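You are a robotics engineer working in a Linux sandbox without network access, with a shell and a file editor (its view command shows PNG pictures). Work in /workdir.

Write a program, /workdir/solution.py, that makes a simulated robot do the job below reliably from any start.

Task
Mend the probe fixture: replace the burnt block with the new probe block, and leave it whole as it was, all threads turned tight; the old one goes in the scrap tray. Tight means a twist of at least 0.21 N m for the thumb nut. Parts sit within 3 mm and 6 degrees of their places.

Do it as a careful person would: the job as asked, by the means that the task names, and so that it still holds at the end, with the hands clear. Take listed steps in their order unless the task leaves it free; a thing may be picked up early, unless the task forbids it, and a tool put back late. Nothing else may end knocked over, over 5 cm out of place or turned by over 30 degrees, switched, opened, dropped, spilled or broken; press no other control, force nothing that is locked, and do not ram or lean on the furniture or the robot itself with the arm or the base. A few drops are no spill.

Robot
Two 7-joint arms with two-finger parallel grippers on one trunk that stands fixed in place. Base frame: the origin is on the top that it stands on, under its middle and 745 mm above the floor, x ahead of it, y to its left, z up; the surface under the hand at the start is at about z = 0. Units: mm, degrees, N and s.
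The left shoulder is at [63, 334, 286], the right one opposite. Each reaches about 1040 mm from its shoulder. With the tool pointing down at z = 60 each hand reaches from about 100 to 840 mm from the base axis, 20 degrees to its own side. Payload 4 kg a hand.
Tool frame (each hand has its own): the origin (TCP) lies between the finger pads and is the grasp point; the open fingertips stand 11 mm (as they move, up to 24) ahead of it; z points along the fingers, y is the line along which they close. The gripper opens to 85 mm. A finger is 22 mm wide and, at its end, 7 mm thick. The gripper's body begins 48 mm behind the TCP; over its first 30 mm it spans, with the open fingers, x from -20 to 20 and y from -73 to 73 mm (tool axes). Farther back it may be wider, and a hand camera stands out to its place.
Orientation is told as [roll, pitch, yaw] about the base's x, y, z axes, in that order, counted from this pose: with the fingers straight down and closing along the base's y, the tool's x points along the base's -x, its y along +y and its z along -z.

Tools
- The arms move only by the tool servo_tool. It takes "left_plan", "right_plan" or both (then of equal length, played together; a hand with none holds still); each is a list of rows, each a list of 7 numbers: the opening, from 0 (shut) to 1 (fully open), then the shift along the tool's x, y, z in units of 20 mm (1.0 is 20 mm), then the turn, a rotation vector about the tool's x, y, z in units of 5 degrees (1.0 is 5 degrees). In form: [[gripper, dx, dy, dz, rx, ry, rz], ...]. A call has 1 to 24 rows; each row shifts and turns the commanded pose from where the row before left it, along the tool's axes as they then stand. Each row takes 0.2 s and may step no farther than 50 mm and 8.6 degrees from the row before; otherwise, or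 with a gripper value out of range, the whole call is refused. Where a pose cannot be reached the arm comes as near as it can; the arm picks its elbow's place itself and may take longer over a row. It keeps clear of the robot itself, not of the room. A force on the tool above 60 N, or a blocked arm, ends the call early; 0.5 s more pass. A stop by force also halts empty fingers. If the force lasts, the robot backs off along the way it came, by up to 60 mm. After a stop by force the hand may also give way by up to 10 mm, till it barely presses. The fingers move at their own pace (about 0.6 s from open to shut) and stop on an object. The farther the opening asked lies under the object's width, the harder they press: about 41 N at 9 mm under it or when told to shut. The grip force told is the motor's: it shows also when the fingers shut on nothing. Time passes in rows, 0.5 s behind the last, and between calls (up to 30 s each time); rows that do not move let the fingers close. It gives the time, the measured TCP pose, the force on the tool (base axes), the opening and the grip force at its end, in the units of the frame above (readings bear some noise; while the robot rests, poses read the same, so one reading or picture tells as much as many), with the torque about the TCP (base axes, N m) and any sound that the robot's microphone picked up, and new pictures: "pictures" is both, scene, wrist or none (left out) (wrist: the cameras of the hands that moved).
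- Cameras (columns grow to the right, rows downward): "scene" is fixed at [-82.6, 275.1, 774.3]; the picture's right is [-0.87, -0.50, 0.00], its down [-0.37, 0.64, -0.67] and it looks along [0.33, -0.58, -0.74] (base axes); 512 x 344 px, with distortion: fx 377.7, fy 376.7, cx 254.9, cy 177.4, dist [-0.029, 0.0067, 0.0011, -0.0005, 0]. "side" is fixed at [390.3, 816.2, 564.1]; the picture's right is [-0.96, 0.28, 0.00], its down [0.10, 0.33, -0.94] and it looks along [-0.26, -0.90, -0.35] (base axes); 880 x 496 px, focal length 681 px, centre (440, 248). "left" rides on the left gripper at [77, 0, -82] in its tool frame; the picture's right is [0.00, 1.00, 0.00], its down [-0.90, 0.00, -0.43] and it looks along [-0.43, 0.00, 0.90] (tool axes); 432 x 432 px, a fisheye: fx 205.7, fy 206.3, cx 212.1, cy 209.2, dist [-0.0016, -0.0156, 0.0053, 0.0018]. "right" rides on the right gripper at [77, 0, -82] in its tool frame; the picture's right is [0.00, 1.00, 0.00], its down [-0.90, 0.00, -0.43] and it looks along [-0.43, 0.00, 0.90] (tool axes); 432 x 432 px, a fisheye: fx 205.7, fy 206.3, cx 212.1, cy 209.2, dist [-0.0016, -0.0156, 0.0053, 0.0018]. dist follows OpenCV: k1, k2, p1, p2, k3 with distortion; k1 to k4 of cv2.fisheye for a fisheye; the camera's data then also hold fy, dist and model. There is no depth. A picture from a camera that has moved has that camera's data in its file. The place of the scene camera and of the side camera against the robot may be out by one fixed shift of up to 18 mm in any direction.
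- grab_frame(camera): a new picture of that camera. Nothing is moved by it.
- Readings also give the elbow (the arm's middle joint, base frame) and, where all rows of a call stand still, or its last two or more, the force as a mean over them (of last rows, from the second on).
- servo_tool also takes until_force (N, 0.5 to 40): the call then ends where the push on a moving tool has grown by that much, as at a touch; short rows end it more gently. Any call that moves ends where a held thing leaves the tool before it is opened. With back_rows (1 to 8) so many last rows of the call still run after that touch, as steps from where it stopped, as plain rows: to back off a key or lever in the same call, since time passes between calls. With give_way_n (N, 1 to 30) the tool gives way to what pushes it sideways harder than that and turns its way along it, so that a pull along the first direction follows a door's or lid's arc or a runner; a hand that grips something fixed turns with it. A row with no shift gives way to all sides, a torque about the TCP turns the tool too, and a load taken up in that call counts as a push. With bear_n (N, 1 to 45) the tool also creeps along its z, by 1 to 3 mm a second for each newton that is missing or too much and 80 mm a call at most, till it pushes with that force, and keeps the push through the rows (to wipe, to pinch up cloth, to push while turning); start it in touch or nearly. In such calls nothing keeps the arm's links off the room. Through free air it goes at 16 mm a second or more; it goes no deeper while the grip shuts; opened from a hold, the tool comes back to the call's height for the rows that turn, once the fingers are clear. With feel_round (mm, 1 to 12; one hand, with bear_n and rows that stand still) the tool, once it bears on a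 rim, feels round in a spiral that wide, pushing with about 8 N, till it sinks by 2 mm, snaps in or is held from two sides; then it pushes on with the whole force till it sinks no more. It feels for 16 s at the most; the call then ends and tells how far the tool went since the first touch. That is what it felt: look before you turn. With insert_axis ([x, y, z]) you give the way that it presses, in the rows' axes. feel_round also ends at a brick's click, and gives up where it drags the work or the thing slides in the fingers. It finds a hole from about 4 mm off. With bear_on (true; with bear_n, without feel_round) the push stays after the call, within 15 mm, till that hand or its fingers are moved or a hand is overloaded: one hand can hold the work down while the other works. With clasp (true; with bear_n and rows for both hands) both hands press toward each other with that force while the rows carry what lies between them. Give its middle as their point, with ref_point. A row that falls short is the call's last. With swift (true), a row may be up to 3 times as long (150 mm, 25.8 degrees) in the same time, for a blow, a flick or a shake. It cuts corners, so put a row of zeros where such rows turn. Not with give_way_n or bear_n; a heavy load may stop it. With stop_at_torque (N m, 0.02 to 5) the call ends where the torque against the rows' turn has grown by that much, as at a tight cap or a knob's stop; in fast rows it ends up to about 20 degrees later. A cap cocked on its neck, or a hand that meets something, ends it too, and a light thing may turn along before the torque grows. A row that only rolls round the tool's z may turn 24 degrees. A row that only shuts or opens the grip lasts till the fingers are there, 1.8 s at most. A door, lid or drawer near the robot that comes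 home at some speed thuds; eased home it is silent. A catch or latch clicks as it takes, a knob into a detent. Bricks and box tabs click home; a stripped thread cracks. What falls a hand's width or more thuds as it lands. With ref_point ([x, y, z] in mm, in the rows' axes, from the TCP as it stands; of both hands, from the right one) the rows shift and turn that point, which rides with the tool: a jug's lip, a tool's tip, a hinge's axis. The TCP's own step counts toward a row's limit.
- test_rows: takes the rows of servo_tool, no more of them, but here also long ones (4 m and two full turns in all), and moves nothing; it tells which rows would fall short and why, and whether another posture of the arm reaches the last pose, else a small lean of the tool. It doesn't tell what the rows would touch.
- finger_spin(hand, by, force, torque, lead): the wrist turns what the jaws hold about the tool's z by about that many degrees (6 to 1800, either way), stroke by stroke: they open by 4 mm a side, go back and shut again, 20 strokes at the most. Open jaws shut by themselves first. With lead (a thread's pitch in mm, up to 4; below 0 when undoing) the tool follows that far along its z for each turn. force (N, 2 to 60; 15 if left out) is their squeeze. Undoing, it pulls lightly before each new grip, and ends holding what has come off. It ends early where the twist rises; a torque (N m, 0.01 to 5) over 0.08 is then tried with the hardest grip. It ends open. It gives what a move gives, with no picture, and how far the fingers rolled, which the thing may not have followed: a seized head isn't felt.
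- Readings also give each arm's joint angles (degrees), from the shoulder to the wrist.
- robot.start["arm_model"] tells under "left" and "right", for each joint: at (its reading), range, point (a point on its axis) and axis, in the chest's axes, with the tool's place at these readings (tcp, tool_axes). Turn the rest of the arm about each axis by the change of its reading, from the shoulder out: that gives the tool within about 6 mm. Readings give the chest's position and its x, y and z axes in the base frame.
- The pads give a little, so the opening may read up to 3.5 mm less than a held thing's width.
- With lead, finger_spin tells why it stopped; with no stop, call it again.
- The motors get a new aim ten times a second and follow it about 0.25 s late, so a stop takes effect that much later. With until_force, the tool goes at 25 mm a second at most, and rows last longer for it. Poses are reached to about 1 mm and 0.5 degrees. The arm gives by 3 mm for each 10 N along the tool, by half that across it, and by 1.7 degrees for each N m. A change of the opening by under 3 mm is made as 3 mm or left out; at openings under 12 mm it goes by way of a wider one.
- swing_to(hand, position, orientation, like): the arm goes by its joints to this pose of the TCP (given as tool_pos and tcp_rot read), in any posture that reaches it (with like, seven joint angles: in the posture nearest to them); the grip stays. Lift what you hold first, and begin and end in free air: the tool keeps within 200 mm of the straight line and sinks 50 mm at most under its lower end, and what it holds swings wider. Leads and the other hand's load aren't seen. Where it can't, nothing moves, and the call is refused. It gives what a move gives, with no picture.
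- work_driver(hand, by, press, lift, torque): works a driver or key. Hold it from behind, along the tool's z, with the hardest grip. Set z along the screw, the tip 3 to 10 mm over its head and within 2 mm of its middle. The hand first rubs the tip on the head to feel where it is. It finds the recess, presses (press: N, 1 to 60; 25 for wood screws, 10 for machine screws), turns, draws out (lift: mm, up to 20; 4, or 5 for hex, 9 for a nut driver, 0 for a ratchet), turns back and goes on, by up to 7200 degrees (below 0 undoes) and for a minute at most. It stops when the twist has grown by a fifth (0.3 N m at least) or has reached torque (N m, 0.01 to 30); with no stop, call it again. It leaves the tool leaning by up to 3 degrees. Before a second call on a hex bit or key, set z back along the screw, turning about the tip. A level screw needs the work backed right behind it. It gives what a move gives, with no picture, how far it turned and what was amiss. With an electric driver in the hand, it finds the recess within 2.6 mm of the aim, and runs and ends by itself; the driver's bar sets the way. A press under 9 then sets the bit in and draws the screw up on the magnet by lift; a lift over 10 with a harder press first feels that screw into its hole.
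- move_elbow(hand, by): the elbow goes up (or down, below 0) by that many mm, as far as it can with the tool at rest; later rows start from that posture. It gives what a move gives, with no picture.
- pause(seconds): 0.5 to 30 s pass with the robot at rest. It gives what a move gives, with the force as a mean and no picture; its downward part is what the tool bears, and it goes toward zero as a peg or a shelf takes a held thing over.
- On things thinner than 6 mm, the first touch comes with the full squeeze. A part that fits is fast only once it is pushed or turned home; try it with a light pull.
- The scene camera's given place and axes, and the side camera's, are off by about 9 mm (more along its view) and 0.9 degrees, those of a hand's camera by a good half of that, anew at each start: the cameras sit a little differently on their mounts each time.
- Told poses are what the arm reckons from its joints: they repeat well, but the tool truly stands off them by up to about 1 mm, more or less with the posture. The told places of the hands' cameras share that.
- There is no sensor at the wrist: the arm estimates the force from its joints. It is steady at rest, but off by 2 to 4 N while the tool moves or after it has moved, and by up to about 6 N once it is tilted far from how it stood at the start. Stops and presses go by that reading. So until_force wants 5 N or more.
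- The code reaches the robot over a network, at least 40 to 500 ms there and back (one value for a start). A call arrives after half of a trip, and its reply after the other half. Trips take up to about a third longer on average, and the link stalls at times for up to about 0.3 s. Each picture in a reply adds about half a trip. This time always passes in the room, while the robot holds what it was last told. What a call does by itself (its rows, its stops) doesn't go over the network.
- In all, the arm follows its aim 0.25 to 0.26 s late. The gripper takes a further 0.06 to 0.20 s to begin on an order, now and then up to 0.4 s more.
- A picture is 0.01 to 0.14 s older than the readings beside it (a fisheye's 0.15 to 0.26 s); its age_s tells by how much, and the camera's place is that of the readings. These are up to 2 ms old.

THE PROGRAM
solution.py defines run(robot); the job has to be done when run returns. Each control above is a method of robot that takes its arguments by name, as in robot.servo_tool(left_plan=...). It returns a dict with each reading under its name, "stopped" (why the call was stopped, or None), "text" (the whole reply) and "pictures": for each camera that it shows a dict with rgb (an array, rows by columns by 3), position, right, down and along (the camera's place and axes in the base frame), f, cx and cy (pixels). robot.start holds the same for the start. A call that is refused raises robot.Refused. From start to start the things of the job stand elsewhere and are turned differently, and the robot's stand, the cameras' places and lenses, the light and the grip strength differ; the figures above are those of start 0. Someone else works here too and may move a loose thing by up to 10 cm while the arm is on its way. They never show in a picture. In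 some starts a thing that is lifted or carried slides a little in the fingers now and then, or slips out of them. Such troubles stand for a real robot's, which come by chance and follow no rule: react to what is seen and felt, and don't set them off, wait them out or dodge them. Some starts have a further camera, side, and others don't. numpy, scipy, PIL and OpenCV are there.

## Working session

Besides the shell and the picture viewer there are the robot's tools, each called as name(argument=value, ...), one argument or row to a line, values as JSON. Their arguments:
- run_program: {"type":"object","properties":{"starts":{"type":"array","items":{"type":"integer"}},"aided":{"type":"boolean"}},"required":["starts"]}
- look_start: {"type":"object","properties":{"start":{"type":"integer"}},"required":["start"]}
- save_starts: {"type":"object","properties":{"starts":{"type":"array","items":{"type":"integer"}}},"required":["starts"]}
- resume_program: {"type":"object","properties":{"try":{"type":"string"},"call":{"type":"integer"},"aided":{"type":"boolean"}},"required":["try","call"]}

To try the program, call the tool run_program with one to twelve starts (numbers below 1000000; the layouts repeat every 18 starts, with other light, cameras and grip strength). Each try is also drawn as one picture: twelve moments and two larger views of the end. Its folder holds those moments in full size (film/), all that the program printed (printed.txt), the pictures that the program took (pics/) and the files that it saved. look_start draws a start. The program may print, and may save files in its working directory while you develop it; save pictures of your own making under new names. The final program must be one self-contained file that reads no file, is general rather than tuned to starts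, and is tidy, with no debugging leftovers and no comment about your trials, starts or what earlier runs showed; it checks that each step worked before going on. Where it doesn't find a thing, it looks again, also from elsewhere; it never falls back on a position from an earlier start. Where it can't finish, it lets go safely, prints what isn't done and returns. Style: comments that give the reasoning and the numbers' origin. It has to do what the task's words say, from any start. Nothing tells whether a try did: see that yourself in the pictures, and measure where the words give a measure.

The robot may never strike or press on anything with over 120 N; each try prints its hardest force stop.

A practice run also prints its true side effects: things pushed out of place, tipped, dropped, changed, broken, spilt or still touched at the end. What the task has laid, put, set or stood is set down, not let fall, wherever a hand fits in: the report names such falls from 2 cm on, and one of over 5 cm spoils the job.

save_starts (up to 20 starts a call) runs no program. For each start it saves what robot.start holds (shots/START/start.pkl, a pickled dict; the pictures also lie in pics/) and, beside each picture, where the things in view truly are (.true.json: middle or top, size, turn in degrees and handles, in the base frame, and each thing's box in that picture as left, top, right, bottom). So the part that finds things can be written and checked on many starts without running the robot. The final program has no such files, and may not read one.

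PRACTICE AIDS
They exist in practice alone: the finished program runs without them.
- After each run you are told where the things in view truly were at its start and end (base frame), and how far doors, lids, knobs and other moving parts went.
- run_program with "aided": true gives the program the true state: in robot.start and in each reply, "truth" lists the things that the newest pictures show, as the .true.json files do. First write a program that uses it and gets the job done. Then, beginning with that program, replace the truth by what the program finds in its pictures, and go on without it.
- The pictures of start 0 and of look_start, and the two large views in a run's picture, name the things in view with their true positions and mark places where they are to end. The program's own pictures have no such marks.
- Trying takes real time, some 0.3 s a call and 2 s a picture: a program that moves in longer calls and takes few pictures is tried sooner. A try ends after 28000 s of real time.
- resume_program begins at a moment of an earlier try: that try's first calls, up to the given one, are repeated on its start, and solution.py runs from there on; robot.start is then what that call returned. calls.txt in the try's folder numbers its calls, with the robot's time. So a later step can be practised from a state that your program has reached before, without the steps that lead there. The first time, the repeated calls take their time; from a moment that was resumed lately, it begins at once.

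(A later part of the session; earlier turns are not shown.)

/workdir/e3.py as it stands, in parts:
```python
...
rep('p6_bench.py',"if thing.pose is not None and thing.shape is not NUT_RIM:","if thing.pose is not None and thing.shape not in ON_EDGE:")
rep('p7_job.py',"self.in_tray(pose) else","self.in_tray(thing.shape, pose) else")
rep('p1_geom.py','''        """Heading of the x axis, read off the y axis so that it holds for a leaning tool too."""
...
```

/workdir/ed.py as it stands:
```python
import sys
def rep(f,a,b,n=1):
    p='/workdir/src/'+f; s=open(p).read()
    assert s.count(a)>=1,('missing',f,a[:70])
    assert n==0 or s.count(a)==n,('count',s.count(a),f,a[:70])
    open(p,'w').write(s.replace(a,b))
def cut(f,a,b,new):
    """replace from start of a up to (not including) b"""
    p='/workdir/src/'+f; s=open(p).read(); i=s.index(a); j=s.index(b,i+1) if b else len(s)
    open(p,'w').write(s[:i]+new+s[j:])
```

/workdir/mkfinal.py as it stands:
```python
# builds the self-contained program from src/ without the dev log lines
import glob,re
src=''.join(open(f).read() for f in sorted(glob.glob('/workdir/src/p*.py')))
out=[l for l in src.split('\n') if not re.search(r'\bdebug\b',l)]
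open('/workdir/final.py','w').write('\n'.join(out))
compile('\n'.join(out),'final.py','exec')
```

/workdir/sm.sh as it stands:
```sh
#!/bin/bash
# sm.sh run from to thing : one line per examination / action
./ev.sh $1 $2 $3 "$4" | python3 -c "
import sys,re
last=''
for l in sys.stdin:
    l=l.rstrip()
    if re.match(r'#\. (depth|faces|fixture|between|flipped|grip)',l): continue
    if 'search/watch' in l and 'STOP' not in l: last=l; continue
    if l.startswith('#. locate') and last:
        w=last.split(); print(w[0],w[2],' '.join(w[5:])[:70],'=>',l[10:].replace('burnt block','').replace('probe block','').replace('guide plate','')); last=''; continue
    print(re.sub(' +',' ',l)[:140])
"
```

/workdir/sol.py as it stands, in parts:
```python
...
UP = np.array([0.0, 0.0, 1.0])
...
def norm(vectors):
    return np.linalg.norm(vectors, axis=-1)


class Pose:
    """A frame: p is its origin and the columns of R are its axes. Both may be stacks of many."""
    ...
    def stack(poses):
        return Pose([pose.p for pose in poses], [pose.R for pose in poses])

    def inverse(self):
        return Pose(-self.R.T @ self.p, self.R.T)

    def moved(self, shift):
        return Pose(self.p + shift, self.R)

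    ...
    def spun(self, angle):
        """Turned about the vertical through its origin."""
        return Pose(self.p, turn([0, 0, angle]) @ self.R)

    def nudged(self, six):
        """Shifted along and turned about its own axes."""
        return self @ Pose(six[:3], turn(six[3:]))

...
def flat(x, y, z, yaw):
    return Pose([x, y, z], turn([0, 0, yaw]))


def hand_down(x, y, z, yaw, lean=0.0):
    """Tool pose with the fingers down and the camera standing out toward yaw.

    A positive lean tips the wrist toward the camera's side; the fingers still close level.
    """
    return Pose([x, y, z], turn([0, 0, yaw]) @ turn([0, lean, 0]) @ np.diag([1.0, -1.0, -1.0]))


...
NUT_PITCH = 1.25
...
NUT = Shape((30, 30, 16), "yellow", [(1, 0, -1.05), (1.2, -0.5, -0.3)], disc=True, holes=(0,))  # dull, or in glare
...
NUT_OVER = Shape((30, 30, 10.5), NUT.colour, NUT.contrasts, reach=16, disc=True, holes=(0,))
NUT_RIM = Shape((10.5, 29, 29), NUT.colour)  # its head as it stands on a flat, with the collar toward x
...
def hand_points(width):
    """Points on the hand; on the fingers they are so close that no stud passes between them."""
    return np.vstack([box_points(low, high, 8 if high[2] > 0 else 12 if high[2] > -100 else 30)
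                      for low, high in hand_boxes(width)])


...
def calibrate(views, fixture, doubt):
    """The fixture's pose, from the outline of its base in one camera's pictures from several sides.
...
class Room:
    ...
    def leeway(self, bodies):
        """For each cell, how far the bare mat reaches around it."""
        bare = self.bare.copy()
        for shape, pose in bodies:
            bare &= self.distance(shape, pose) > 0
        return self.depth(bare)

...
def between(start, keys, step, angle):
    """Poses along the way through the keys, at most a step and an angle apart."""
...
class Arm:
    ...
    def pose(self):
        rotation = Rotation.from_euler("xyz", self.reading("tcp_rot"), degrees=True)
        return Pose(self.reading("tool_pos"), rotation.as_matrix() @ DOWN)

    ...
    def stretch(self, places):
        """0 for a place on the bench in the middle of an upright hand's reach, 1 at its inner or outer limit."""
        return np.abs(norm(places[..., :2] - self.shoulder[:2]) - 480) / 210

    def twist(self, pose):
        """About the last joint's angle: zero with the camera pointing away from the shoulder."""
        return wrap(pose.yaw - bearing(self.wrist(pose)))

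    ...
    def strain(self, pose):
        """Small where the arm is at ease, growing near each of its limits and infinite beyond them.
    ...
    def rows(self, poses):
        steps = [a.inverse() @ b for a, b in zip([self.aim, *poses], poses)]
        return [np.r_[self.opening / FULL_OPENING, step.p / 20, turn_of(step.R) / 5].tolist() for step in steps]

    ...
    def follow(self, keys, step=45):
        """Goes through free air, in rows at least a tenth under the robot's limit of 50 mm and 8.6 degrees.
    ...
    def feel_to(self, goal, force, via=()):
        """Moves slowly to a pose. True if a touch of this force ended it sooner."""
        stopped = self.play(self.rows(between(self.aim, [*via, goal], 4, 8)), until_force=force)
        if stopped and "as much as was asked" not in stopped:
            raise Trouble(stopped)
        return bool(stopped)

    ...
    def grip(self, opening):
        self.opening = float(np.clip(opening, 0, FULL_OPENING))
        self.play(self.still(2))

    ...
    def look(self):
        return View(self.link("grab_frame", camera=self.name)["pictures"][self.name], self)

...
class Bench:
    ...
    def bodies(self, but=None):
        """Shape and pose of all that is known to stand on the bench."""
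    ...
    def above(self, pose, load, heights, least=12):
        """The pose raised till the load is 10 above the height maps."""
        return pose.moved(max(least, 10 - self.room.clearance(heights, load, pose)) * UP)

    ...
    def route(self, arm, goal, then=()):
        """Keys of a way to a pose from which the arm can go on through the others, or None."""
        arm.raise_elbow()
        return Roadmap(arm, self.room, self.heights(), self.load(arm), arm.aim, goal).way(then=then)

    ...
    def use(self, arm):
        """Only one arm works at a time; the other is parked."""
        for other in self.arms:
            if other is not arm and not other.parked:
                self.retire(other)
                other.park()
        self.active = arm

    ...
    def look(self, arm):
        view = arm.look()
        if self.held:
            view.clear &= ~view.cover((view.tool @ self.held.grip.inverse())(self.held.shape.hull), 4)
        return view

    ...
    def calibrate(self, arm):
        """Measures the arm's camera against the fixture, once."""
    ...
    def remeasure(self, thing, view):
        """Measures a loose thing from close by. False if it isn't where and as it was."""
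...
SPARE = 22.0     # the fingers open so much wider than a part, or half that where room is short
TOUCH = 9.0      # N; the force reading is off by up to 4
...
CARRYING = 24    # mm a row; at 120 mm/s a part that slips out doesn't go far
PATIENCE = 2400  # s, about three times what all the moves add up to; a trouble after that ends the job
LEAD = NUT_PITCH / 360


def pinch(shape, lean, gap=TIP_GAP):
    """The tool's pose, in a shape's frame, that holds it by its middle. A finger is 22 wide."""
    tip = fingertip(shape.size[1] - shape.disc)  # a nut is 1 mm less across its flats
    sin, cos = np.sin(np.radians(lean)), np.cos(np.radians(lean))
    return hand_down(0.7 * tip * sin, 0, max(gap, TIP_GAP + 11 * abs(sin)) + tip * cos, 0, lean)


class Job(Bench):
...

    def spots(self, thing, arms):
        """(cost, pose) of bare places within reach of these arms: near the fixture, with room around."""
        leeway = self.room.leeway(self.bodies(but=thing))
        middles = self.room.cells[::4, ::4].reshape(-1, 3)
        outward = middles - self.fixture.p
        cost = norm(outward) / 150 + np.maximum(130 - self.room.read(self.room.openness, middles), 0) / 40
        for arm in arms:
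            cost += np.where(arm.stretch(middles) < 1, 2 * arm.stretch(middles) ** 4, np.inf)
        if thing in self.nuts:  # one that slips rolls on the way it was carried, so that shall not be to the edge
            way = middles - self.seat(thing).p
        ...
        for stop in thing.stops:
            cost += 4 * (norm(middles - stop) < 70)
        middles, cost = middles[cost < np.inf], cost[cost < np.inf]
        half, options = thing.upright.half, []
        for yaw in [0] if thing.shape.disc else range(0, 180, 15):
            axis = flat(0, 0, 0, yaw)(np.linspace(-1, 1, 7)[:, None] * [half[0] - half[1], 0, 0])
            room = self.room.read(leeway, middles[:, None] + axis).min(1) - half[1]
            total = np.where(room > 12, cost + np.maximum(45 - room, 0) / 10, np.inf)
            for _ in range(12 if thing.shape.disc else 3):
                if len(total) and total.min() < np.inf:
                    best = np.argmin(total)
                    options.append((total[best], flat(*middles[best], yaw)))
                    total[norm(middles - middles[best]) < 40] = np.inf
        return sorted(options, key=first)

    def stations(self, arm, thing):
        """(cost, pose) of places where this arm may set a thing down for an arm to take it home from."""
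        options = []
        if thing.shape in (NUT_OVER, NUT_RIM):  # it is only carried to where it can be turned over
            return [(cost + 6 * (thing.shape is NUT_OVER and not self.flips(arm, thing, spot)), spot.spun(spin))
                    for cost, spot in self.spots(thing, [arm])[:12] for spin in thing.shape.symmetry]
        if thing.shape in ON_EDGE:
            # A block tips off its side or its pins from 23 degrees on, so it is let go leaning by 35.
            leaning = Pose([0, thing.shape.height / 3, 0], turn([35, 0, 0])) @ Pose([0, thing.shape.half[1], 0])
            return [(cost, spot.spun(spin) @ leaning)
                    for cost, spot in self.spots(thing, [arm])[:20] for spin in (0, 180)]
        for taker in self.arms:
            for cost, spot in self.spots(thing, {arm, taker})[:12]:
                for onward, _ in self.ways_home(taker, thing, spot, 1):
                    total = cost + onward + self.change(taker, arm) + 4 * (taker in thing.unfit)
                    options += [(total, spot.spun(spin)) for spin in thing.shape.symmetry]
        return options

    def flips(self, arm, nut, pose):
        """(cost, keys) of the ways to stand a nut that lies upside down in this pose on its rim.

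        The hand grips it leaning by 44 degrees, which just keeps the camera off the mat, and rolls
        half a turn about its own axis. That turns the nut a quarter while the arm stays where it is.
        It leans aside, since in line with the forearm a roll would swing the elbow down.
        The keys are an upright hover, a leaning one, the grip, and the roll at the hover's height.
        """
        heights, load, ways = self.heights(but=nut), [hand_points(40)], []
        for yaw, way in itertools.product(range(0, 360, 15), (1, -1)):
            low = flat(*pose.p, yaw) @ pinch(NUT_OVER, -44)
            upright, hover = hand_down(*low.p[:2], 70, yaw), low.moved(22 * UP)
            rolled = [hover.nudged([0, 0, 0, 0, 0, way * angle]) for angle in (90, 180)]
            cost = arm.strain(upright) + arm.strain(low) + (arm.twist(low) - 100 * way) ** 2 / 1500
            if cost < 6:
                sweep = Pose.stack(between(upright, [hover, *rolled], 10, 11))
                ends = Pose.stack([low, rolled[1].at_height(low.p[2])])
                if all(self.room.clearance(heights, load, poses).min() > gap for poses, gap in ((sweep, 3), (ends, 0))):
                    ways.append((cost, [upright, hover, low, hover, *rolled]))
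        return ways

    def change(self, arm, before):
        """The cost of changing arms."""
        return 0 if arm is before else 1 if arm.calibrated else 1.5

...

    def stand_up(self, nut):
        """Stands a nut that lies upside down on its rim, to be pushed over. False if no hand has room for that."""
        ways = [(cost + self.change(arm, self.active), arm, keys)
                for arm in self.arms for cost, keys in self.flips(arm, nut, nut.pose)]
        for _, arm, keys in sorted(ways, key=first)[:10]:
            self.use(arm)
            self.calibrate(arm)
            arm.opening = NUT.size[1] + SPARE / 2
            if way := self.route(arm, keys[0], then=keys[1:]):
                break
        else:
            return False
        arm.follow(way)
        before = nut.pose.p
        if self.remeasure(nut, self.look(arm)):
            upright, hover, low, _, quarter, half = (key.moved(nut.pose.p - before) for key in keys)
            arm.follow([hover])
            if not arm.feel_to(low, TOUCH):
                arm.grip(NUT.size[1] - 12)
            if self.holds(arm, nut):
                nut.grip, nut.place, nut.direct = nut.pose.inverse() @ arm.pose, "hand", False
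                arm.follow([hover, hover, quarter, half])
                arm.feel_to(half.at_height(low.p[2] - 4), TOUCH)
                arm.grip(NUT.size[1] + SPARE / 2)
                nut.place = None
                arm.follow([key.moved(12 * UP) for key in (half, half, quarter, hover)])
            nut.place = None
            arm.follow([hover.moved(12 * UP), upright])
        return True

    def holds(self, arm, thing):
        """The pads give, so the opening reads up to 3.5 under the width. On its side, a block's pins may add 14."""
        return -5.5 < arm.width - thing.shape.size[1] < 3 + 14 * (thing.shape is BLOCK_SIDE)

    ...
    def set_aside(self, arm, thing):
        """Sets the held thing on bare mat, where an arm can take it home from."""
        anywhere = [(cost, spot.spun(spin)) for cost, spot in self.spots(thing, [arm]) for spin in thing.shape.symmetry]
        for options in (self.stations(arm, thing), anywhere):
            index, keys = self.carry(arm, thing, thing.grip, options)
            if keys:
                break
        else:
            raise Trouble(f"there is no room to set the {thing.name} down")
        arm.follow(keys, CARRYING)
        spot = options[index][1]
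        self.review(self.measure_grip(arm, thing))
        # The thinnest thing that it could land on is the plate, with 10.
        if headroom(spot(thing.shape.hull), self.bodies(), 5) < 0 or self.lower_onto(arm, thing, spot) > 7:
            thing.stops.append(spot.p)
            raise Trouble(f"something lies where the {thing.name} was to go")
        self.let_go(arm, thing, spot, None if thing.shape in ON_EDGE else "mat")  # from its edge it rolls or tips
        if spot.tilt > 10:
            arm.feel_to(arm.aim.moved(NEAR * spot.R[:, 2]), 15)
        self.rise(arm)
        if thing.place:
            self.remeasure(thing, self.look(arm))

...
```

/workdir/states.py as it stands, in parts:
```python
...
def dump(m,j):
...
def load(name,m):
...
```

```bash
cd /workdir; python - <<'E'
from ed import *
f='p7_job.py'
rep(f,'''    def spots(self, thing, arms):
        """(cost, pose) of bare places within reach of these arms: near the fixture, with room around."""''',
'''    def spots(self, thing, arms, count=12):
        """(cost, pose) of the best bare places within reach of these arms: near the fixture, with room around."""''')
rep(f,'for _ in range(12 if thing.shape.disc else 3):','for _ in range(count if thing.shape.disc else 3):')
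rep(f,'''        return sorted(options, key=first)

''','''        return sorted(options, key=first)[:count]

''')
rep(f,'''        if thing.shape in (NUT_OVER, NUT_RIM):  # it is only carried to where it can be turned over
            return [(cost + 6 * (thing.shape is NUT_OVER and not self.flips(arm, thing, spot)), spot.spun(spin))
                    for cost, spot in self.spots(thing, [arm])[:12] for spin in thing.shape.symmetry]
''','''        if thing.shape in (NUT_OVER, NUT_RIM):  # it is only carried to where it can be turned over
            spots = self.flip_spots(arm, thing) if thing.shape is NUT_OVER else self.spots(thing, [arm])
            return [(cost, spot.spun(spin)) for cost, spot in spots for spin in thing.shape.symmetry]
''')
rep(f,'''            return [(cost, spot.spun(spin) @ leaning)
                    for cost, spot in self.spots(thing, [arm])[:20] for spin in (0, 180)]
''','''            return [(cost, spot.spun(spin) @ leaning)
                    for cost, spot in self.spots(thing, [arm], 20) for spin in (0, 180)]
''')
rep(f,'self.spots(thing, {arm, taker})[:12]:','self.spots(thing, {arm, taker}):')
rep(f,'''        anywhere = [(cost, spot.spun(spin)) for cost, spot in self.spots(thing, [arm]) for spin in thing.shape.symmetry]
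''','''        anywhere = [(cost, spot.spun(spin))
                    for cost, spot in self.spots(thing, [arm], 24) for spin in thing.shape.symmetry]
''')
cut(f,'    def flips(self, arm, nut, pose):','    def change(self','''    def flips(self, arm, place, heights):
        """(cost, keys) of the ways to stand a nut that lies upside down in this place on its rim.

        The hand grips it leaning by 44 degrees, which just keeps the camera off the mat, and rolls
        half a turn about its own axis. That turns the nut a quarter while the arm stays where it is.
        It leans aside, since in line with the forearm a roll would swing the elbow down.
        The keys are an upright hover, a leaning one, the grip, and the roll at the hover's height.
        """
        def clearance(poses):  # a leaning hand stands far out, so the robot's own body counts too
            return self.room.clearance(heights[1:], [hand_points(40)], Pose.stack(poses)).min()

        ways = []
        for yaw, way in itertools.product(range(0, 360, 15), (1, -1)):
            low = flat(*place, yaw) @ pinch(NUT_OVER, -44)
            cost = arm.strain(low) + (arm.twist(low) - 100 * way) ** 2 / 1500
            keys = [hand_down(*low.p[:2], low.p[2] + 25, yaw), low]
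            keys += [low.nudged([0, 0, 0, 0, 0, way * angle]) for angle in (90, 180)]
            if cost < 6 and clearance(keys[1::2]) > 0:
                rise = max(22, 5 - clearance(between(keys[0], keys[1:], 10, 11)))
                upright, hover, *rolled = (key.moved(rise * UP) for key in keys)
                cost += arm.strain(upright) + arm.strain(rolled[1]) + rise / 40
                if cost < 9 and rise < 130:
                    ways.append((cost, [upright, hover, low, hover, *rolled]))
        return ways

    def flip_spots(self, arm, nut):
        """(cost, pose) of untried places where the arm has room to turn a nut over, better with several ways to do it.

        If it has none, they are places from which the other arm can take the nut.
        """
        heights, found = self.heights(but=nut), []
        for cost, spot in self.spots(nut, [arm], 150):
            if len(found) < 6 and all(norm(spot.p - stop) > 30 for stop in nut.stops):
                if ways := self.flips(arm, spot.p, heights):
                    found.append((cost + min(ways, key=first)[0] + 4 / len(ways), spot))
        if not found:
            nut.unfit.add(arm)
        return found or self.spots(nut, self.arms)

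''')
rep(f,'for arm in self.arms for cost, keys in self.flips(arm, nut, nut.pose)]','for arm in self.arms for cost, keys in self.flips(arm, nut.pose.p, self.heights(but=nut))]')
E
./build.sh; python mkfinal.py; awk 'length>120' final.py
cat > /tmp/t.py <<'E'
import sys; sys.path.insert(0,'/workdir')
import sol,time,numpy as np
from states import load
for n in '08a 08b 09a 09b 04a 14a 00a 02b'.split():
    j=load(n,sol); nut=j.nuts[0]; nut.shape=sol.NUT_OVER; nut.place=None
    for arm in j.arms:
        t=time.time(); r=j.flip_spots(arm,nut); H=j.heights(but=nut)
        print(n,arm.name,round(time.time()-t,1),arm in nut.unfit,[(round(float(c),1),*np.round(s.p[:2]).astype(int).tolist(),len(w:=j.flips(arm,s.p,H)),w and round(min(w,key=sol.first)[1][1].p[2])) for c,s in sorted(r,key=sol.first)[:4]])
E
python /tmp/t.py; ./sm.sh 034_start76 60 225 thumb | head -60
```

```text
08a left 0.8 False [(15.4, -16, -184, 3, 49), (20.5, 16, -104, 1, 135)]
08a right 1.0 False [(16.5, 352, -408, 1, 133)]
08b left 0.9 False [(13.3, 304, -232, 1, 51), (14.9, -16, -184, 3, 49), (20.5, 16, -104, 1, 135)]
08b right 1.0 False [(11.0, 160, 104, 1, 49), (11.0, 192, 136, 2, 49), (12.4, 192, 72, 1, 49), (16.5, 352, -408, 1, 133)]
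09a left 0.7 False [(18.4, -32, -120, 1, 146)]
09a right 0.8 True [(7.7, 208, 56, 0, []), (8.1, 352, -264, 0, []), (8.2, 208, 104, 0, []), (9.3, 400, -264, 0, [])]
09b left 0.6 False [(17.5, -16, -120, 1, 146)]
09b right 0.5 False [(7.1, 192, 152, 2, 49), (10.4, -16, 152, 3, 49), (11.0, 0, 200, 2, 51), (12.1, 32, 120, 2, 49)]
04a left 0.4 False [(7.2, 240, -24, 2, 49), (8.6, 288, 40, 2, 49), (8.7, 288, 136, 2, 49), (9.1, 288, 88, 2, 59)]
04a right 0.5 False [(12.5, 288, 24, 1, 49), (13.8, 288, -24, 1, 49), (15.0, 336, 120, 1, 49), (15.4, 288, -72, 1, 49)]
14a left 0.4 False [(8.8, 272, -104, 1, 64), (9.3, 272, -152, 1, 64), (9.6, 320, -40, 2, 49), (11.6, 288, 88, 1, 49)]
14a right 0.4 False [(8.0, 320, -88, 3, 49), (9.4, 320, -40, 2, 49), (10.0, 320, 8, 2, 49), (10.1, 304, -136, 2, 49)]
00a left 0.3 False [(6.3, 240, -72, 2, 49), (6.7, 272, -120, 2, 49), (7.1, 256, -24, 2, 49), (8.7, 288, -72, 1, 49)]
00a right 0.3 False [(7.6, 272, -88, 3, 49), (7.7, 288, -40, 3, 49), (8.8, 240, -56, 2, 49), (9.0, 256, -8, 2, 49)]
02b left 0.4 False [(6.8, 272, 56, 3, 49), (7.2, 320, 40, 5, 49), (7.4, 224, 40, 2, 49), (8.3, 192, -8, 1, 49)]
02b right 0.3 False [(7.5, 192, 88, 2, 49), (7.6, 256, 56, 2, 49), (9.6, 240, 104, 1, 49), (9.7, 208, 40, 1, 49)]
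62 set_aside r @288,121,53/-60 w52.4 thumb[177,197,58]-90/0 thumb[287,119,8]-166/0
#. remeasure thumb nut 1.0 [0.4 0.1]
## The thumb nut is on the mat.
66 pick r @288,120,57/-120 w52.4 thumb[177,197,58]-90/0 thumb[287,119,8]-166/0
#. remeasure thumb nut 1.0 [2.3 1. ]
69 pick r @290,120,28/-120 w52.4 thumb[177,197,58]-90/0 thumb[287,119,8]-166/0
#. DROP 0 [194. 81. 102.]
89 r thumb[177,197,58]-90/0 thumb[197,80,58]-127/0 => [209.5  72.7  39.6] 63 0.6 0.73 0.01
#. fitted [(0.6, 36, 13), (0.68, 44, 53), (0.58, 41, 17), (0.52, 44, 31)]
## Trouble with the thumb nut: no hand can get at the thumb nut.
103 r thumb[177,197,58]-90/0 thumb[197,80,58]-127/0 => [300.1 340.8  20.2] 116 -0.25 0.23 0.04
#. fitted [(0.0, 0, 18), (0.48, 15, 63), (0.0, 13, 34), (0.0, 15, 61)]
115 r thumb[177,197,58]-90/0 thumb[197,80,58]-127/0 => [311.2 343.9  16.9] 107 -0.45 0.12 0.04
#. fitted [(0.0, -2, 8), (0.0, 13, 73), (0.0, 3, 8), (0.18, 13, 73)]
128 r thumb[177,197,58]-90/0 thumb[197,80,58]-127/0 => [ 480.9 -302.    16.1] 140 0.47 0.92 0.15
#. fitted [(0.13, -4, 7), (0.1, -5, 39), (0.0, 2, 5), (0.14, -2, 37)]
## Trouble with the thumb nut: no hand can get at the thumb nut.
143 r thumb[177,197,58]-90/0 thumb[197,80,58]-127/0 => [194.9  74.5  56.1] 79 0.42 0.67 0.01
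#. fitted [(0.65, 48, 2), (0.57, 53, 56), (0.67, 49, 9), (0.02, 55, 57)]
168 r thumb[177,197,58]-90/0 thumb[197,80,58]-127/0 => [379.7  -1.8  61.6] 72 0.07 0.18 0.0
#. fitted [(0.31, 53, 4), (0.38, 55, 71), (0.44, 62, 20), (0.29, 54, 81)]
177 r thumb[177,197,58]-90/0 thumb[197,80,58]-127/0 => [287.7 342.6  19.9] 98 -0.48 0.1 0.02
#. fitted [(0.0, 10, 13), (0.31, 19, 85), (0.0, 13, 8), (0.18, 15, 85)]
192 r thumb[177,197,58]-90/0 thumb[197,80,58]-127/0 => [378.  -71.   58.6] 88 0.12 0.23 0.0
#. fitted [(0.37, 46, 11), (0.24, 61, 92), (0.24, 53, 11), (0.24, 59, 88)]
204 r thumb[177,197,58]-90/0 thumb[197,80,58]-127/0 => [ 480.7 -303.4   15.9] 137 0.27 0.78 0.12
#. fitted [(0.0, -5, 6), (0.0, -4, 49), (0.0, 1, 5), (0.0, 0, 49)]
## Trouble with the thumb nut: no hand can get at the thumb nut.
217 r thumb[177,197,58]-90/0 thumb[197,80,58]-127/0 => [ 475.3 -334.4   42.1] 77 0.72 0.66 0.41
#. fitted [(0.21, 34, 6), (0.2, 38, 75), (0.0, 36, 6), (0.14, 38, 71)]
```

```bash
cd /workdir; cat > /tmp/t.py <<'E'
import sys; sys.path.insert(0,'/workdir')
import sol,time,numpy as np,itertools,collections
from sol import *
from states import load
for n in '08a 09a'.split():
    j=load(n,sol); nut=j.nuts[0]; nut.shape=sol.NUT_OVER; nut.place=None; H=j.heights(but=nut)
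    lee=j.room.leeway(j.bodies(but=nut))[::4,::4]; spots=j.room.cells[::4,::4][lee>27]
    cl=lambda poses: j.room.clearance(H[1:],[hand_points(40)],Pose.stack(poses)).min()
    for arm in j.arms:
        C=collections.Counter(); good=collections.defaultdict(list); rows=[]
        for p in spots[arm.stretch(spots)<1]:
            if abs(p[1])>450 or p[0]>420: continue
            lows=[flat(*p,y)@pinch(NUT_OVER,-44) for y in range(0,360,15)]; st=arm.strain(Pose.stack(lows))
            for low,s in zip(lows,st):
                if s>6: continue
                way=np.sign(arm.twist(low)); keys=[hand_down(*low.p[:2],low.p[2]+25,low.yaw),low]+[low.nudged([0,0,0,0,0,way*a]) for a in (90,180)]
                if cl(keys[1::2])<=0: continue
                s2=arm.strain(keys[3])
                if s2==np.inf: C['rolled']+=1; continue
                r1=5-cl(between(keys[0],keys[1:2],10,11)); r2=5-cl(between(keys[1],keys[2:],10,11)); r3=5-cl(between(keys[1],[low.nudged([0,0,0,0,0,-way*a]) for a in (90,180)],10,11))
                su=arm.strain(keys[0].moved(max(22,r1,r2)*UP))
                C['ends']+=1; C['lean in']+=r1<130; C['roll']+=r2<130; C['upright']+=su<6; C['all']+=r1<130 and r2<130 and su<6
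                rows.append((*p[:2].astype(int).tolist(),int(arm.twist(low)),int(r1),int(r2),round(float(s),1),round(float(s2),1),round(float(su),1)))
        print(n,arm.name,dict(C)); print(rows[::max(1,len(rows)//14)])
E
python /tmp/t.py
```

```text
08a left {'ends': 73, 'lean in': np.int64(67), 'roll': np.int64(37), 'upright': np.int64(64), 'all': np.int64(33), 'rolled': 1}
[(-16, -232, -74, 2, 150, 0.3, 0.7, inf), (-16, -200, -75, 2, 15, 0.7, 1.1, 0.0), (-16, -168, -118, 2, 155, 0.8, 0.1, 0.4), (-16, -152, -119, 2, 15, 0.8, 0.1, 0.3), (-16, -136, -107, 2, 15, 0.5, 0.1, 0.2), (-16, -104, -120, 21, 23, 0.8, 0.0, 0.3), (0, -184, -120, 2, 191, 0.8, 0.8, 0.4), (0, -104, -133, 2, 15, 1.3, 0.0, 0.6), (16, -168, -121, 2, 155, 0.9, 0.0, 0.4), (32, -200, -110, 2, 158, 0.6, 0.1, 0.2), (32, -136, -146, 2, 160, 1.9, 0.1, 1.2), (48, -200, -123, 2, 177, 2.1, 0.1, 0.5), (48, -136, -147, 2, 157, 2.0, 0.1, 1.3), (192, -216, 100, 2, 196, 0.4, 2.0, 0.2), (288, -232, 74, 2, 24, 0.1, 0.5, 0.1)]
08a right {'rolled': 3, 'ends': 43, 'lean in': np.int64(43), 'roll': np.int64(12), 'upright': np.int64(36), 'all': np.int64(8)}
[(64, 184, 137, 2, 187, 1.7, 0.3, 0.9), (96, 200, 139, 2, 170, 2.4, 0.9, 1.0), (128, 216, 141, 2, 135, 4.0, 2.4, 1.1), (176, 248, -69, 2, 451, 0.6, 1.1, inf), (192, 184, -100, 4, 123, 0.4, 0.2, 0.1), (192, 216, -99, 4, 200, 0.4, 1.6, 0.2), (192, 248, -67, 2, 451, 0.8, 1.3, inf), (208, 248, -82, 2, 200, 0.2, 1.7, 0.3), (224, 248, -81, 2, 183, 0.2, 0.5, 0.2), (240, 264, -79, 24, 181, 0.2, 1.1, 0.5), (256, 296, -60, 2, 164, 0.6, 1.4, 1.2), (288, 312, -56, 2, 119, 0.6, 1.5, 1.6), (336, -392, -111, 2, 88, 2.2, 1.7, 0.4), (336, -328, -111, 2, 119, 3.2, 2.7, 0.2), (352, -344, -106, 2, 150, 3.7, 3.3, 0.1)]
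09a left {'ends': 56, 'lean in': np.int64(52), 'roll': np.int64(20), 'upright': np.int64(47), 'all': np.int64(15)}
[(-48, -248, -70, 2, 181, 0.8, 1.0, inf), (-48, -200, -102, 2, 191, 0.4, 0.1, 0.2), (-48, -168, -115, 2, 168, 0.7, 0.1, 0.3), (-48, -152, -103, 2, 58, 0.5, 0.1, 0.2), (-32, -232, -72, 4, 165, 0.5, 0.9, inf), (-32, -184, -117, 2, 200, 0.7, 1.2, 0.3), (-16, -184, -118, 2, 200, 0.8, 1.1, 0.4), (-16, -120, -131, 2, 119, 1.2, 0.0, 0.6), (0, -152, -132, 2, 179, 1.2, 0.0, 0.7), (16, -184, -121, 2, 191, 0.9, 0.1, 0.4), (32, -136, -146, 2, 177, 2.0, 0.1, 1.2), (112, -232, -128, 133, 124, 1.7, 0.7, inf), (336, 344, -111, 158, 52, 3.1, 2.6, 0.1), (336, 424, -110, 2, 186, 2.1, 1.6, 0.1)]
09a right {'ends': 1, 'lean in': np.int64(1), 'roll': np.int64(0), 'upright': np.int64(1), 'all': np.int64(0)}
[(256, 312, -60, 2, 174, 0.5, 2.6, 1.6)]
```

```bash
cd /workdir; python - <<'E'
from ed import *
f='p7_job.py'
cut(f,'    def flips(self, arm, place, heights):','    def change(self','''    def leanings(self, arm, place, lean, heights):
        """(cost, keys) of the ways for the hand to lean so far over a nut in this place on the mat.

        The keys are an upright hover, a leaning one and the pose at the nut.
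        """
        ways, load = [], [hand_points(40)]
        heights = heights[1:]  # a leaning hand stands far out, so the robot's own body counts too
        lows = [flat(*place, yaw) @ pinch(NUT_OVER, lean) for yaw in range(0, 360, 15)]
        for low, strain in zip(lows, arm.strain(Pose.stack(lows))):
            if strain < 5 and self.room.clearance(heights, load, low) > 0:
                keys = [self.above(hand_down(*low.p[:2], 60, low.yaw), load, heights), low.moved(30 * UP), low]
                sweep = Pose.stack(between(keys[0], keys[:2], 10, 8))
                if arm.strain(sweep).max() < 5 and self.room.clearance(heights, load, sweep).min() > 3:
                    ways.append((strain + arm.strain(keys[0]), keys))
        return ways

    def roomy_spots(self, arm, nut, lean):
        """(cost, pose, leanings) of the best few places where the hand can lean so far, best with many ways to."""
        heights, found = self.heights(but=nut), []
        for cost, spot in self.spots(nut, [arm], 150):
            if len(found) < 8 and (ways := self.leanings(arm, spot.p, lean, heights)):
                found.append((cost + min(ways, key=first)[0] + 4 / len(ways), spot, ways))
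        return found

''')
rep(f,'''        if thing.shape in (NUT_OVER, NUT_RIM):  # it is only carried to where it can be turned over
            spots = self.flip_spots(arm, thing) if thing.shape is NUT_OVER else self.spots(thing, [arm])
            return [(cost, spot.spun(spin)) for cost, spot in spots for spin in thing.shape.symmetry]
''','''        if thing.shape in (NUT_OVER, NUT_RIM):  # it is only carried to where it can be turned over
            spots = self.roomy_spots(arm, thing, FLIP[0]) if thing.shape is NUT_OVER else self.spots(thing, [arm])
            if not spots:  # or to where the other arm can take it
                thing.unfit.add(arm)
                spots = self.spots(thing, self.arms)
            return [(cost, spot.spun(spin)) for cost, spot, *_ in spots for spin in thing.shape.symmetry]
''')
rep(f,'''LEAD = NUT_PITCH / 360
''','''FLIP = -44, 40   # leans that just keep the hand off the mat; a nut tips onto its rim from 67 degrees on
LEAD = NUT_PITCH / 360
''')
cut(f,'    def stand_up(self, nut):','    def holds(self','''    def first_way(self, ways, opening):
        """Of these (cost, arm, keys), the cheapest that the robot confirms, with the way to its first key; or None."""
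        for _, arm, keys in sorted(ways, key=first)[:16]:
            self.use(arm)
            self.calibrate(arm)
            arm.opening = opening
            if way := self.route(arm, keys[0], then=keys[1:]):
                return arm, keys, way
        return None

    def stand_up(self, nut):
        """Stands a nut that lies upside down on its rim, to be pushed over. False if no hand has room to begin.

        The hand grips it leaning one way, and lets it go leaning the other.
        """
        heights, before = self.heights(but=nut), nut.pose.p
        found = self.first_way([(cost + self.change(arm, self.active), arm, keys) for arm in self.arms
                                for cost, keys in self.leanings(arm, before, FLIP[0], heights)], NUT.size[1] + SPARE / 2)
        if not found:
            return False
        arm, keys, way = found
        arm.follow(way)
        if not self.remeasure(nut, self.look(arm)):
            return True
        upright, hover, low = (key.moved(nut.pose.p - before) for key in keys)
        arm.follow([hover])
        if not arm.feel_to(low, TOUCH):
            arm.grip(NUT.size[1] - 12)
        nut.grip, nut.place, nut.direct = nut.pose.inverse() @ arm.pose, "hand" if self.holds(arm, nut) else None, False
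        arm.follow([hover, hover, upright])
        ways = [(cost + strain + norm(spot.p - before) / 150, arm, keys)
                for cost, spot, leanings in self.roomy_spots(arm, nut, FLIP[1]) for strain, keys in leanings]
        if nut.place and (found := self.first_way(ways, arm.opening)):
            _, (upright, hover, low), way = found
            arm.follow([*way, upright, hover], CARRYING)
            arm.feel_to(low.moved(-6 * UP), TOUCH)
            arm.grip(NUT.size[1] + SPARE / 2)
            nut.pose, nut.place = arm.pose @ nut.grip.inverse(), None
            arm.follow([hover, hover, upright])
        return True

''')
E
./build.sh; python mkfinal.py; awk 'length>120' final.py; grep -n "def shove(self" -A42 src/p7_job.py
cat > /tmp/t.py <<'E'
import sys; sys.path.insert(0,'/workdir')
import sol,time,numpy as np
from states import load
for n in '08a 08b 09a 09b 04a 00a'.split():
    j=load(n,sol); nut=j.nuts[0]; nut.shape=sol.NUT_OVER; nut.place=None
    for arm in j.arms:
      for lean in sol.FLIP:
        t=time.time(); r=j.roomy_spots(arm,nut,lean)
        print(n,arm.name,lean,round(time.time()-t,1),len(r),[(round(float(c),1),*np.round(s.p[:2]).astype(int).tolist(),len(w)) for c,s,w in sorted(r,key=sol.first)[:4]])
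E
python /tmp/t.py
```

```text
                                for cost, keys in self.leanings(arm, before, FLIP[0], heights)], NUT.size[1] + SPARE / 2)
241:    def shove(self, thing):
242-        """Moves a thing with the shut fingers, toward open mat if it can. False if no hand has room for that."""
243-        bodies, hull, options = self.bodies(but=thing), thing.pose(thing.shape.hull), []
244-        in_reach = np.min([arm.stretch(self.room.cells) for arm in self.arms], 0) < 0.9
245-        to_open = self.room.depth(~in_reach | (self.room.leeway(bodies) < 55))
246-        for cost, push, place, way in self.shoves(thing):
247-            blocked = headroom(np.vstack([hull + way / 2, hull + way]), bodies, -1) < -4
248-            deeper = self.room.read(self.room.snug, hull + way).max() > self.room.read(self.room.snug, hull).max()
249-            cost += self.room.read(to_open, hull.mean(0) + way) / 10 + 5 * blocked + 10 * deeper
250-            for side, lean in itertools.product(range(0, 360, 90), (0, 25, -25)):
251-                # Leaning fingers touch with an edge, 11 from their middle.
252-                start = hand_down(*place, bearing(way) + side, lean) @ Pose([-11 * np.sign(lean), 0, -fingertip(0)])
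253-                end = start.moved(way)
254-                strains = [arm.strain(start) + arm.strain(end) + self.change(arm, self.active) for arm in self.arms]
255-                if min(strains) == np.inf or push and lean and side % 180 == 0:
256-                    continue
257-                swept = np.vstack([pose(hand_points(0)) for pose in between(start, [start, end], 8, 1)])
258-                if self.fits(swept, self.room.snug, bodies):
259-                    options += [(cost + abs(lean) / 25 + strain, arm, push, start, end)
260-                                for strain, arm in zip(strains, self.arms) if strain < np.inf]
261-        for _, arm, push, start, end in sorted(options, key=first)[:16]:
262-            self.use(arm)
263-            self.calibrate(arm)
264-            arm.opening = 0
265-            if keys := self.route(arm, self.hover(arm, start), then=[start, end]):
266-                break
267-        else:
268-            return False
269-        arm.follow(keys)
270-        thing.place = None
271-        if push and not arm.feel_to(start, TOUCH):
272-            arm.feel_to(end, TOUCH)
273-            arm.feel_to(arm.aim.toward(start, 0.2), TOUCH)
274-        elif not push and arm.feel_to(start.moved(-6 * UP), 6):
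275-            arm.press(between(arm.aim, [arm.aim.moved(end.p - start.p)], 5, 5))
276-        self.rise(arm)
277-        return True
278-
279-    def first_way(self, ways, opening):
280-        """Of these (cost, arm, keys), the cheapest that the robot confirms, with the way to its first key; or None."""
281-        for _, arm, keys in sorted(ways, key=first)[:16]:
282-            self.use(arm)
283-            self.calibrate(arm)
08a left -44 0.3 4 [(7.9, 208, -216, 1), (9.6, 16, -152, 3), (12.0, 32, -200, 1), (14.2, -16, -184, 4)]
08a left 40 0.3 6 [(8.7, 208, -216, 1), (9.2, 64, -168, 1), (9.6, 16, -152, 2), (11.6, 32, -200, 1)]
08a right -44 0.3 3 [(11.8, 192, 264, 1), (12.3, 224, 296, 1), (16.3, 112, 216, 1)]
08a right 40 0.3 3 [(10.2, 176, 136, 1), (13.2, 192, 264, 1), (13.2, 112, 216, 1)]
08b left -44 0.3 5 [(7.9, 208, -216, 1), (9.5, 16, -152, 3), (11.7, 304, -232, 1), (12.0, 32, -200, 1)]
08b left 40 0.3 7 [(8.7, 208, -216, 1), (9.2, 64, -168, 1), (9.5, 16, -152, 2), (11.6, 32, -200, 1)]
08b right -44 0.2 8 [(8.8, 192, 72, 2), (9.8, 160, 104, 1), (10.3, 192, 136, 2), (11.2, 192, 248, 1)]
08b right 40 0.2 8 [(8.0, 192, 72, 2), (8.0, 112, 88, 2), (8.3, 160, 104, 1), (9.4, 128, 136, 1)]
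09a left -44 0.2 5 [(11.5, 16, -168, 1), (14.4, -32, -168, 1), (14.8, -32, -120, 1), (15.9, 320, 440, 1)]
09a left 40 0.2 8 [(10.8, 16, -168, 1), (11.0, -32, -168, 3), (11.2, -32, -120, 2), (12.5, 160, -168, 1)]
09a right -44 0.2 0 []
09a right 40 0.2 2 [(6.8, 176, 152, 2), (10.3, 208, 120, 1)]
09b left -44 0.2 4 [(13.9, -16, -120, 1), (14.4, -32, -168, 1), (15.7, 320, 440, 1), (16.2, 352, 408, 1)]
09b left 40 0.3 7 [(10.9, -32, -168, 3), (12.2, -16, -120, 1), (16.0, 320, 440, 1), (16.9, 336, 360, 1)]
09b right -44 0.2 8 [(6.4, 192, 152, 2), (6.7, 192, 216, 2), (9.2, 224, 184, 2), (9.3, -16, 152, 4)]
09b right 40 0.2 8 [(5.2, 192, 152, 4), (7.1, 32, 168, 4), (7.4, 128, 152, 1), (7.4, 160, 120, 2)]
04a left -44 0.2 8 [(5.8, 240, -24, 2), (6.3, 320, 168, 5), (7.1, 288, 88, 2), (7.1, 288, 136, 2)]
04a left 40 0.2 8 [(3.5, 240, -24, 5), (4.0, 240, -72, 5), (4.4, 288, 40, 3), (4.6, 288, 136, 4)]
04a right -44 0.2 8 [(9.3, 288, -72, 3), (10.1, 336, 120, 2), (10.4, 288, 24, 1), (11.1, 272, -152, 2)]
04a right 40 0.2 8 [(4.1, 288, 72, 3), (4.3, 288, 120, 3), (4.5, 288, 24, 3), (4.9, 240, -24, 2)]
00a left -44 0.2 8 [(5.1, 272, -120, 2), (5.2, 304, -24, 6), (5.6, 240, -72, 2), (5.8, 304, -152, 2)]
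00a left 40 0.2 8 [(4.0, 240, -72, 5), (4.5, 256, -24, 6), (4.5, 288, -72, 4), (4.5, 208, -40, 6)]
00a right -44 0.2 8 [(5.8, 288, -40, 4), (6.3, 304, 8, 4), (6.5, 272, -88, 3), (6.5, 256, -8, 3)]
00a right 40 0.3 8 [(4.3, 272, -88, 7), (4.4, 240, -56, 8), (4.4, 288, -40, 8), (4.5, 256, -8, 10)]
```

```bash
cd /workdir && ls && wc -l src/*.py
```

```text
__pycache__
build.sh
cl.sh
crop.py
data.py
dev_solution.py
devlib.py
drawmap.py
e1.py
e2.py
e3.py
e4.py
ed.py
elb.py
elbstat.py
ev.sh
exp1.py
exp2.py
exp3.py
exp4.py
falls.py
final.py
flipmap.py
flipstat.py
gnut.py
gstat.py
kin.py
lg.sh
locstat.py
mkfinal.py
mock.py
mont.py
nutdata.py
pics
replay.py
runs
same.py
shots
show.py
sm.sh
sol.py
solution.py
spy.py
src
src_bak_025
src_bak_032
start0
states.py
swiv.py
t1.py
t10.py
t11.py
t12.py
t13.py
t2.py
t3.py
t4.py
t5.py
t6.py
t7.py
t8.py
t9.py
tabl.py
tbox.py
tf.sh
tfit.py
tmount.py
tn.py
tnut.py
tq.py
tv.py
unused.py
   139 src/p1_geom.py
   162 src/p2_shapes.py
   277 src/p3_vision.py
   101 src/p4_room.py
   321 src/p5_arm.py
   373 src/p6_bench.py
   664 src/p7_job.py
  2037 total
```

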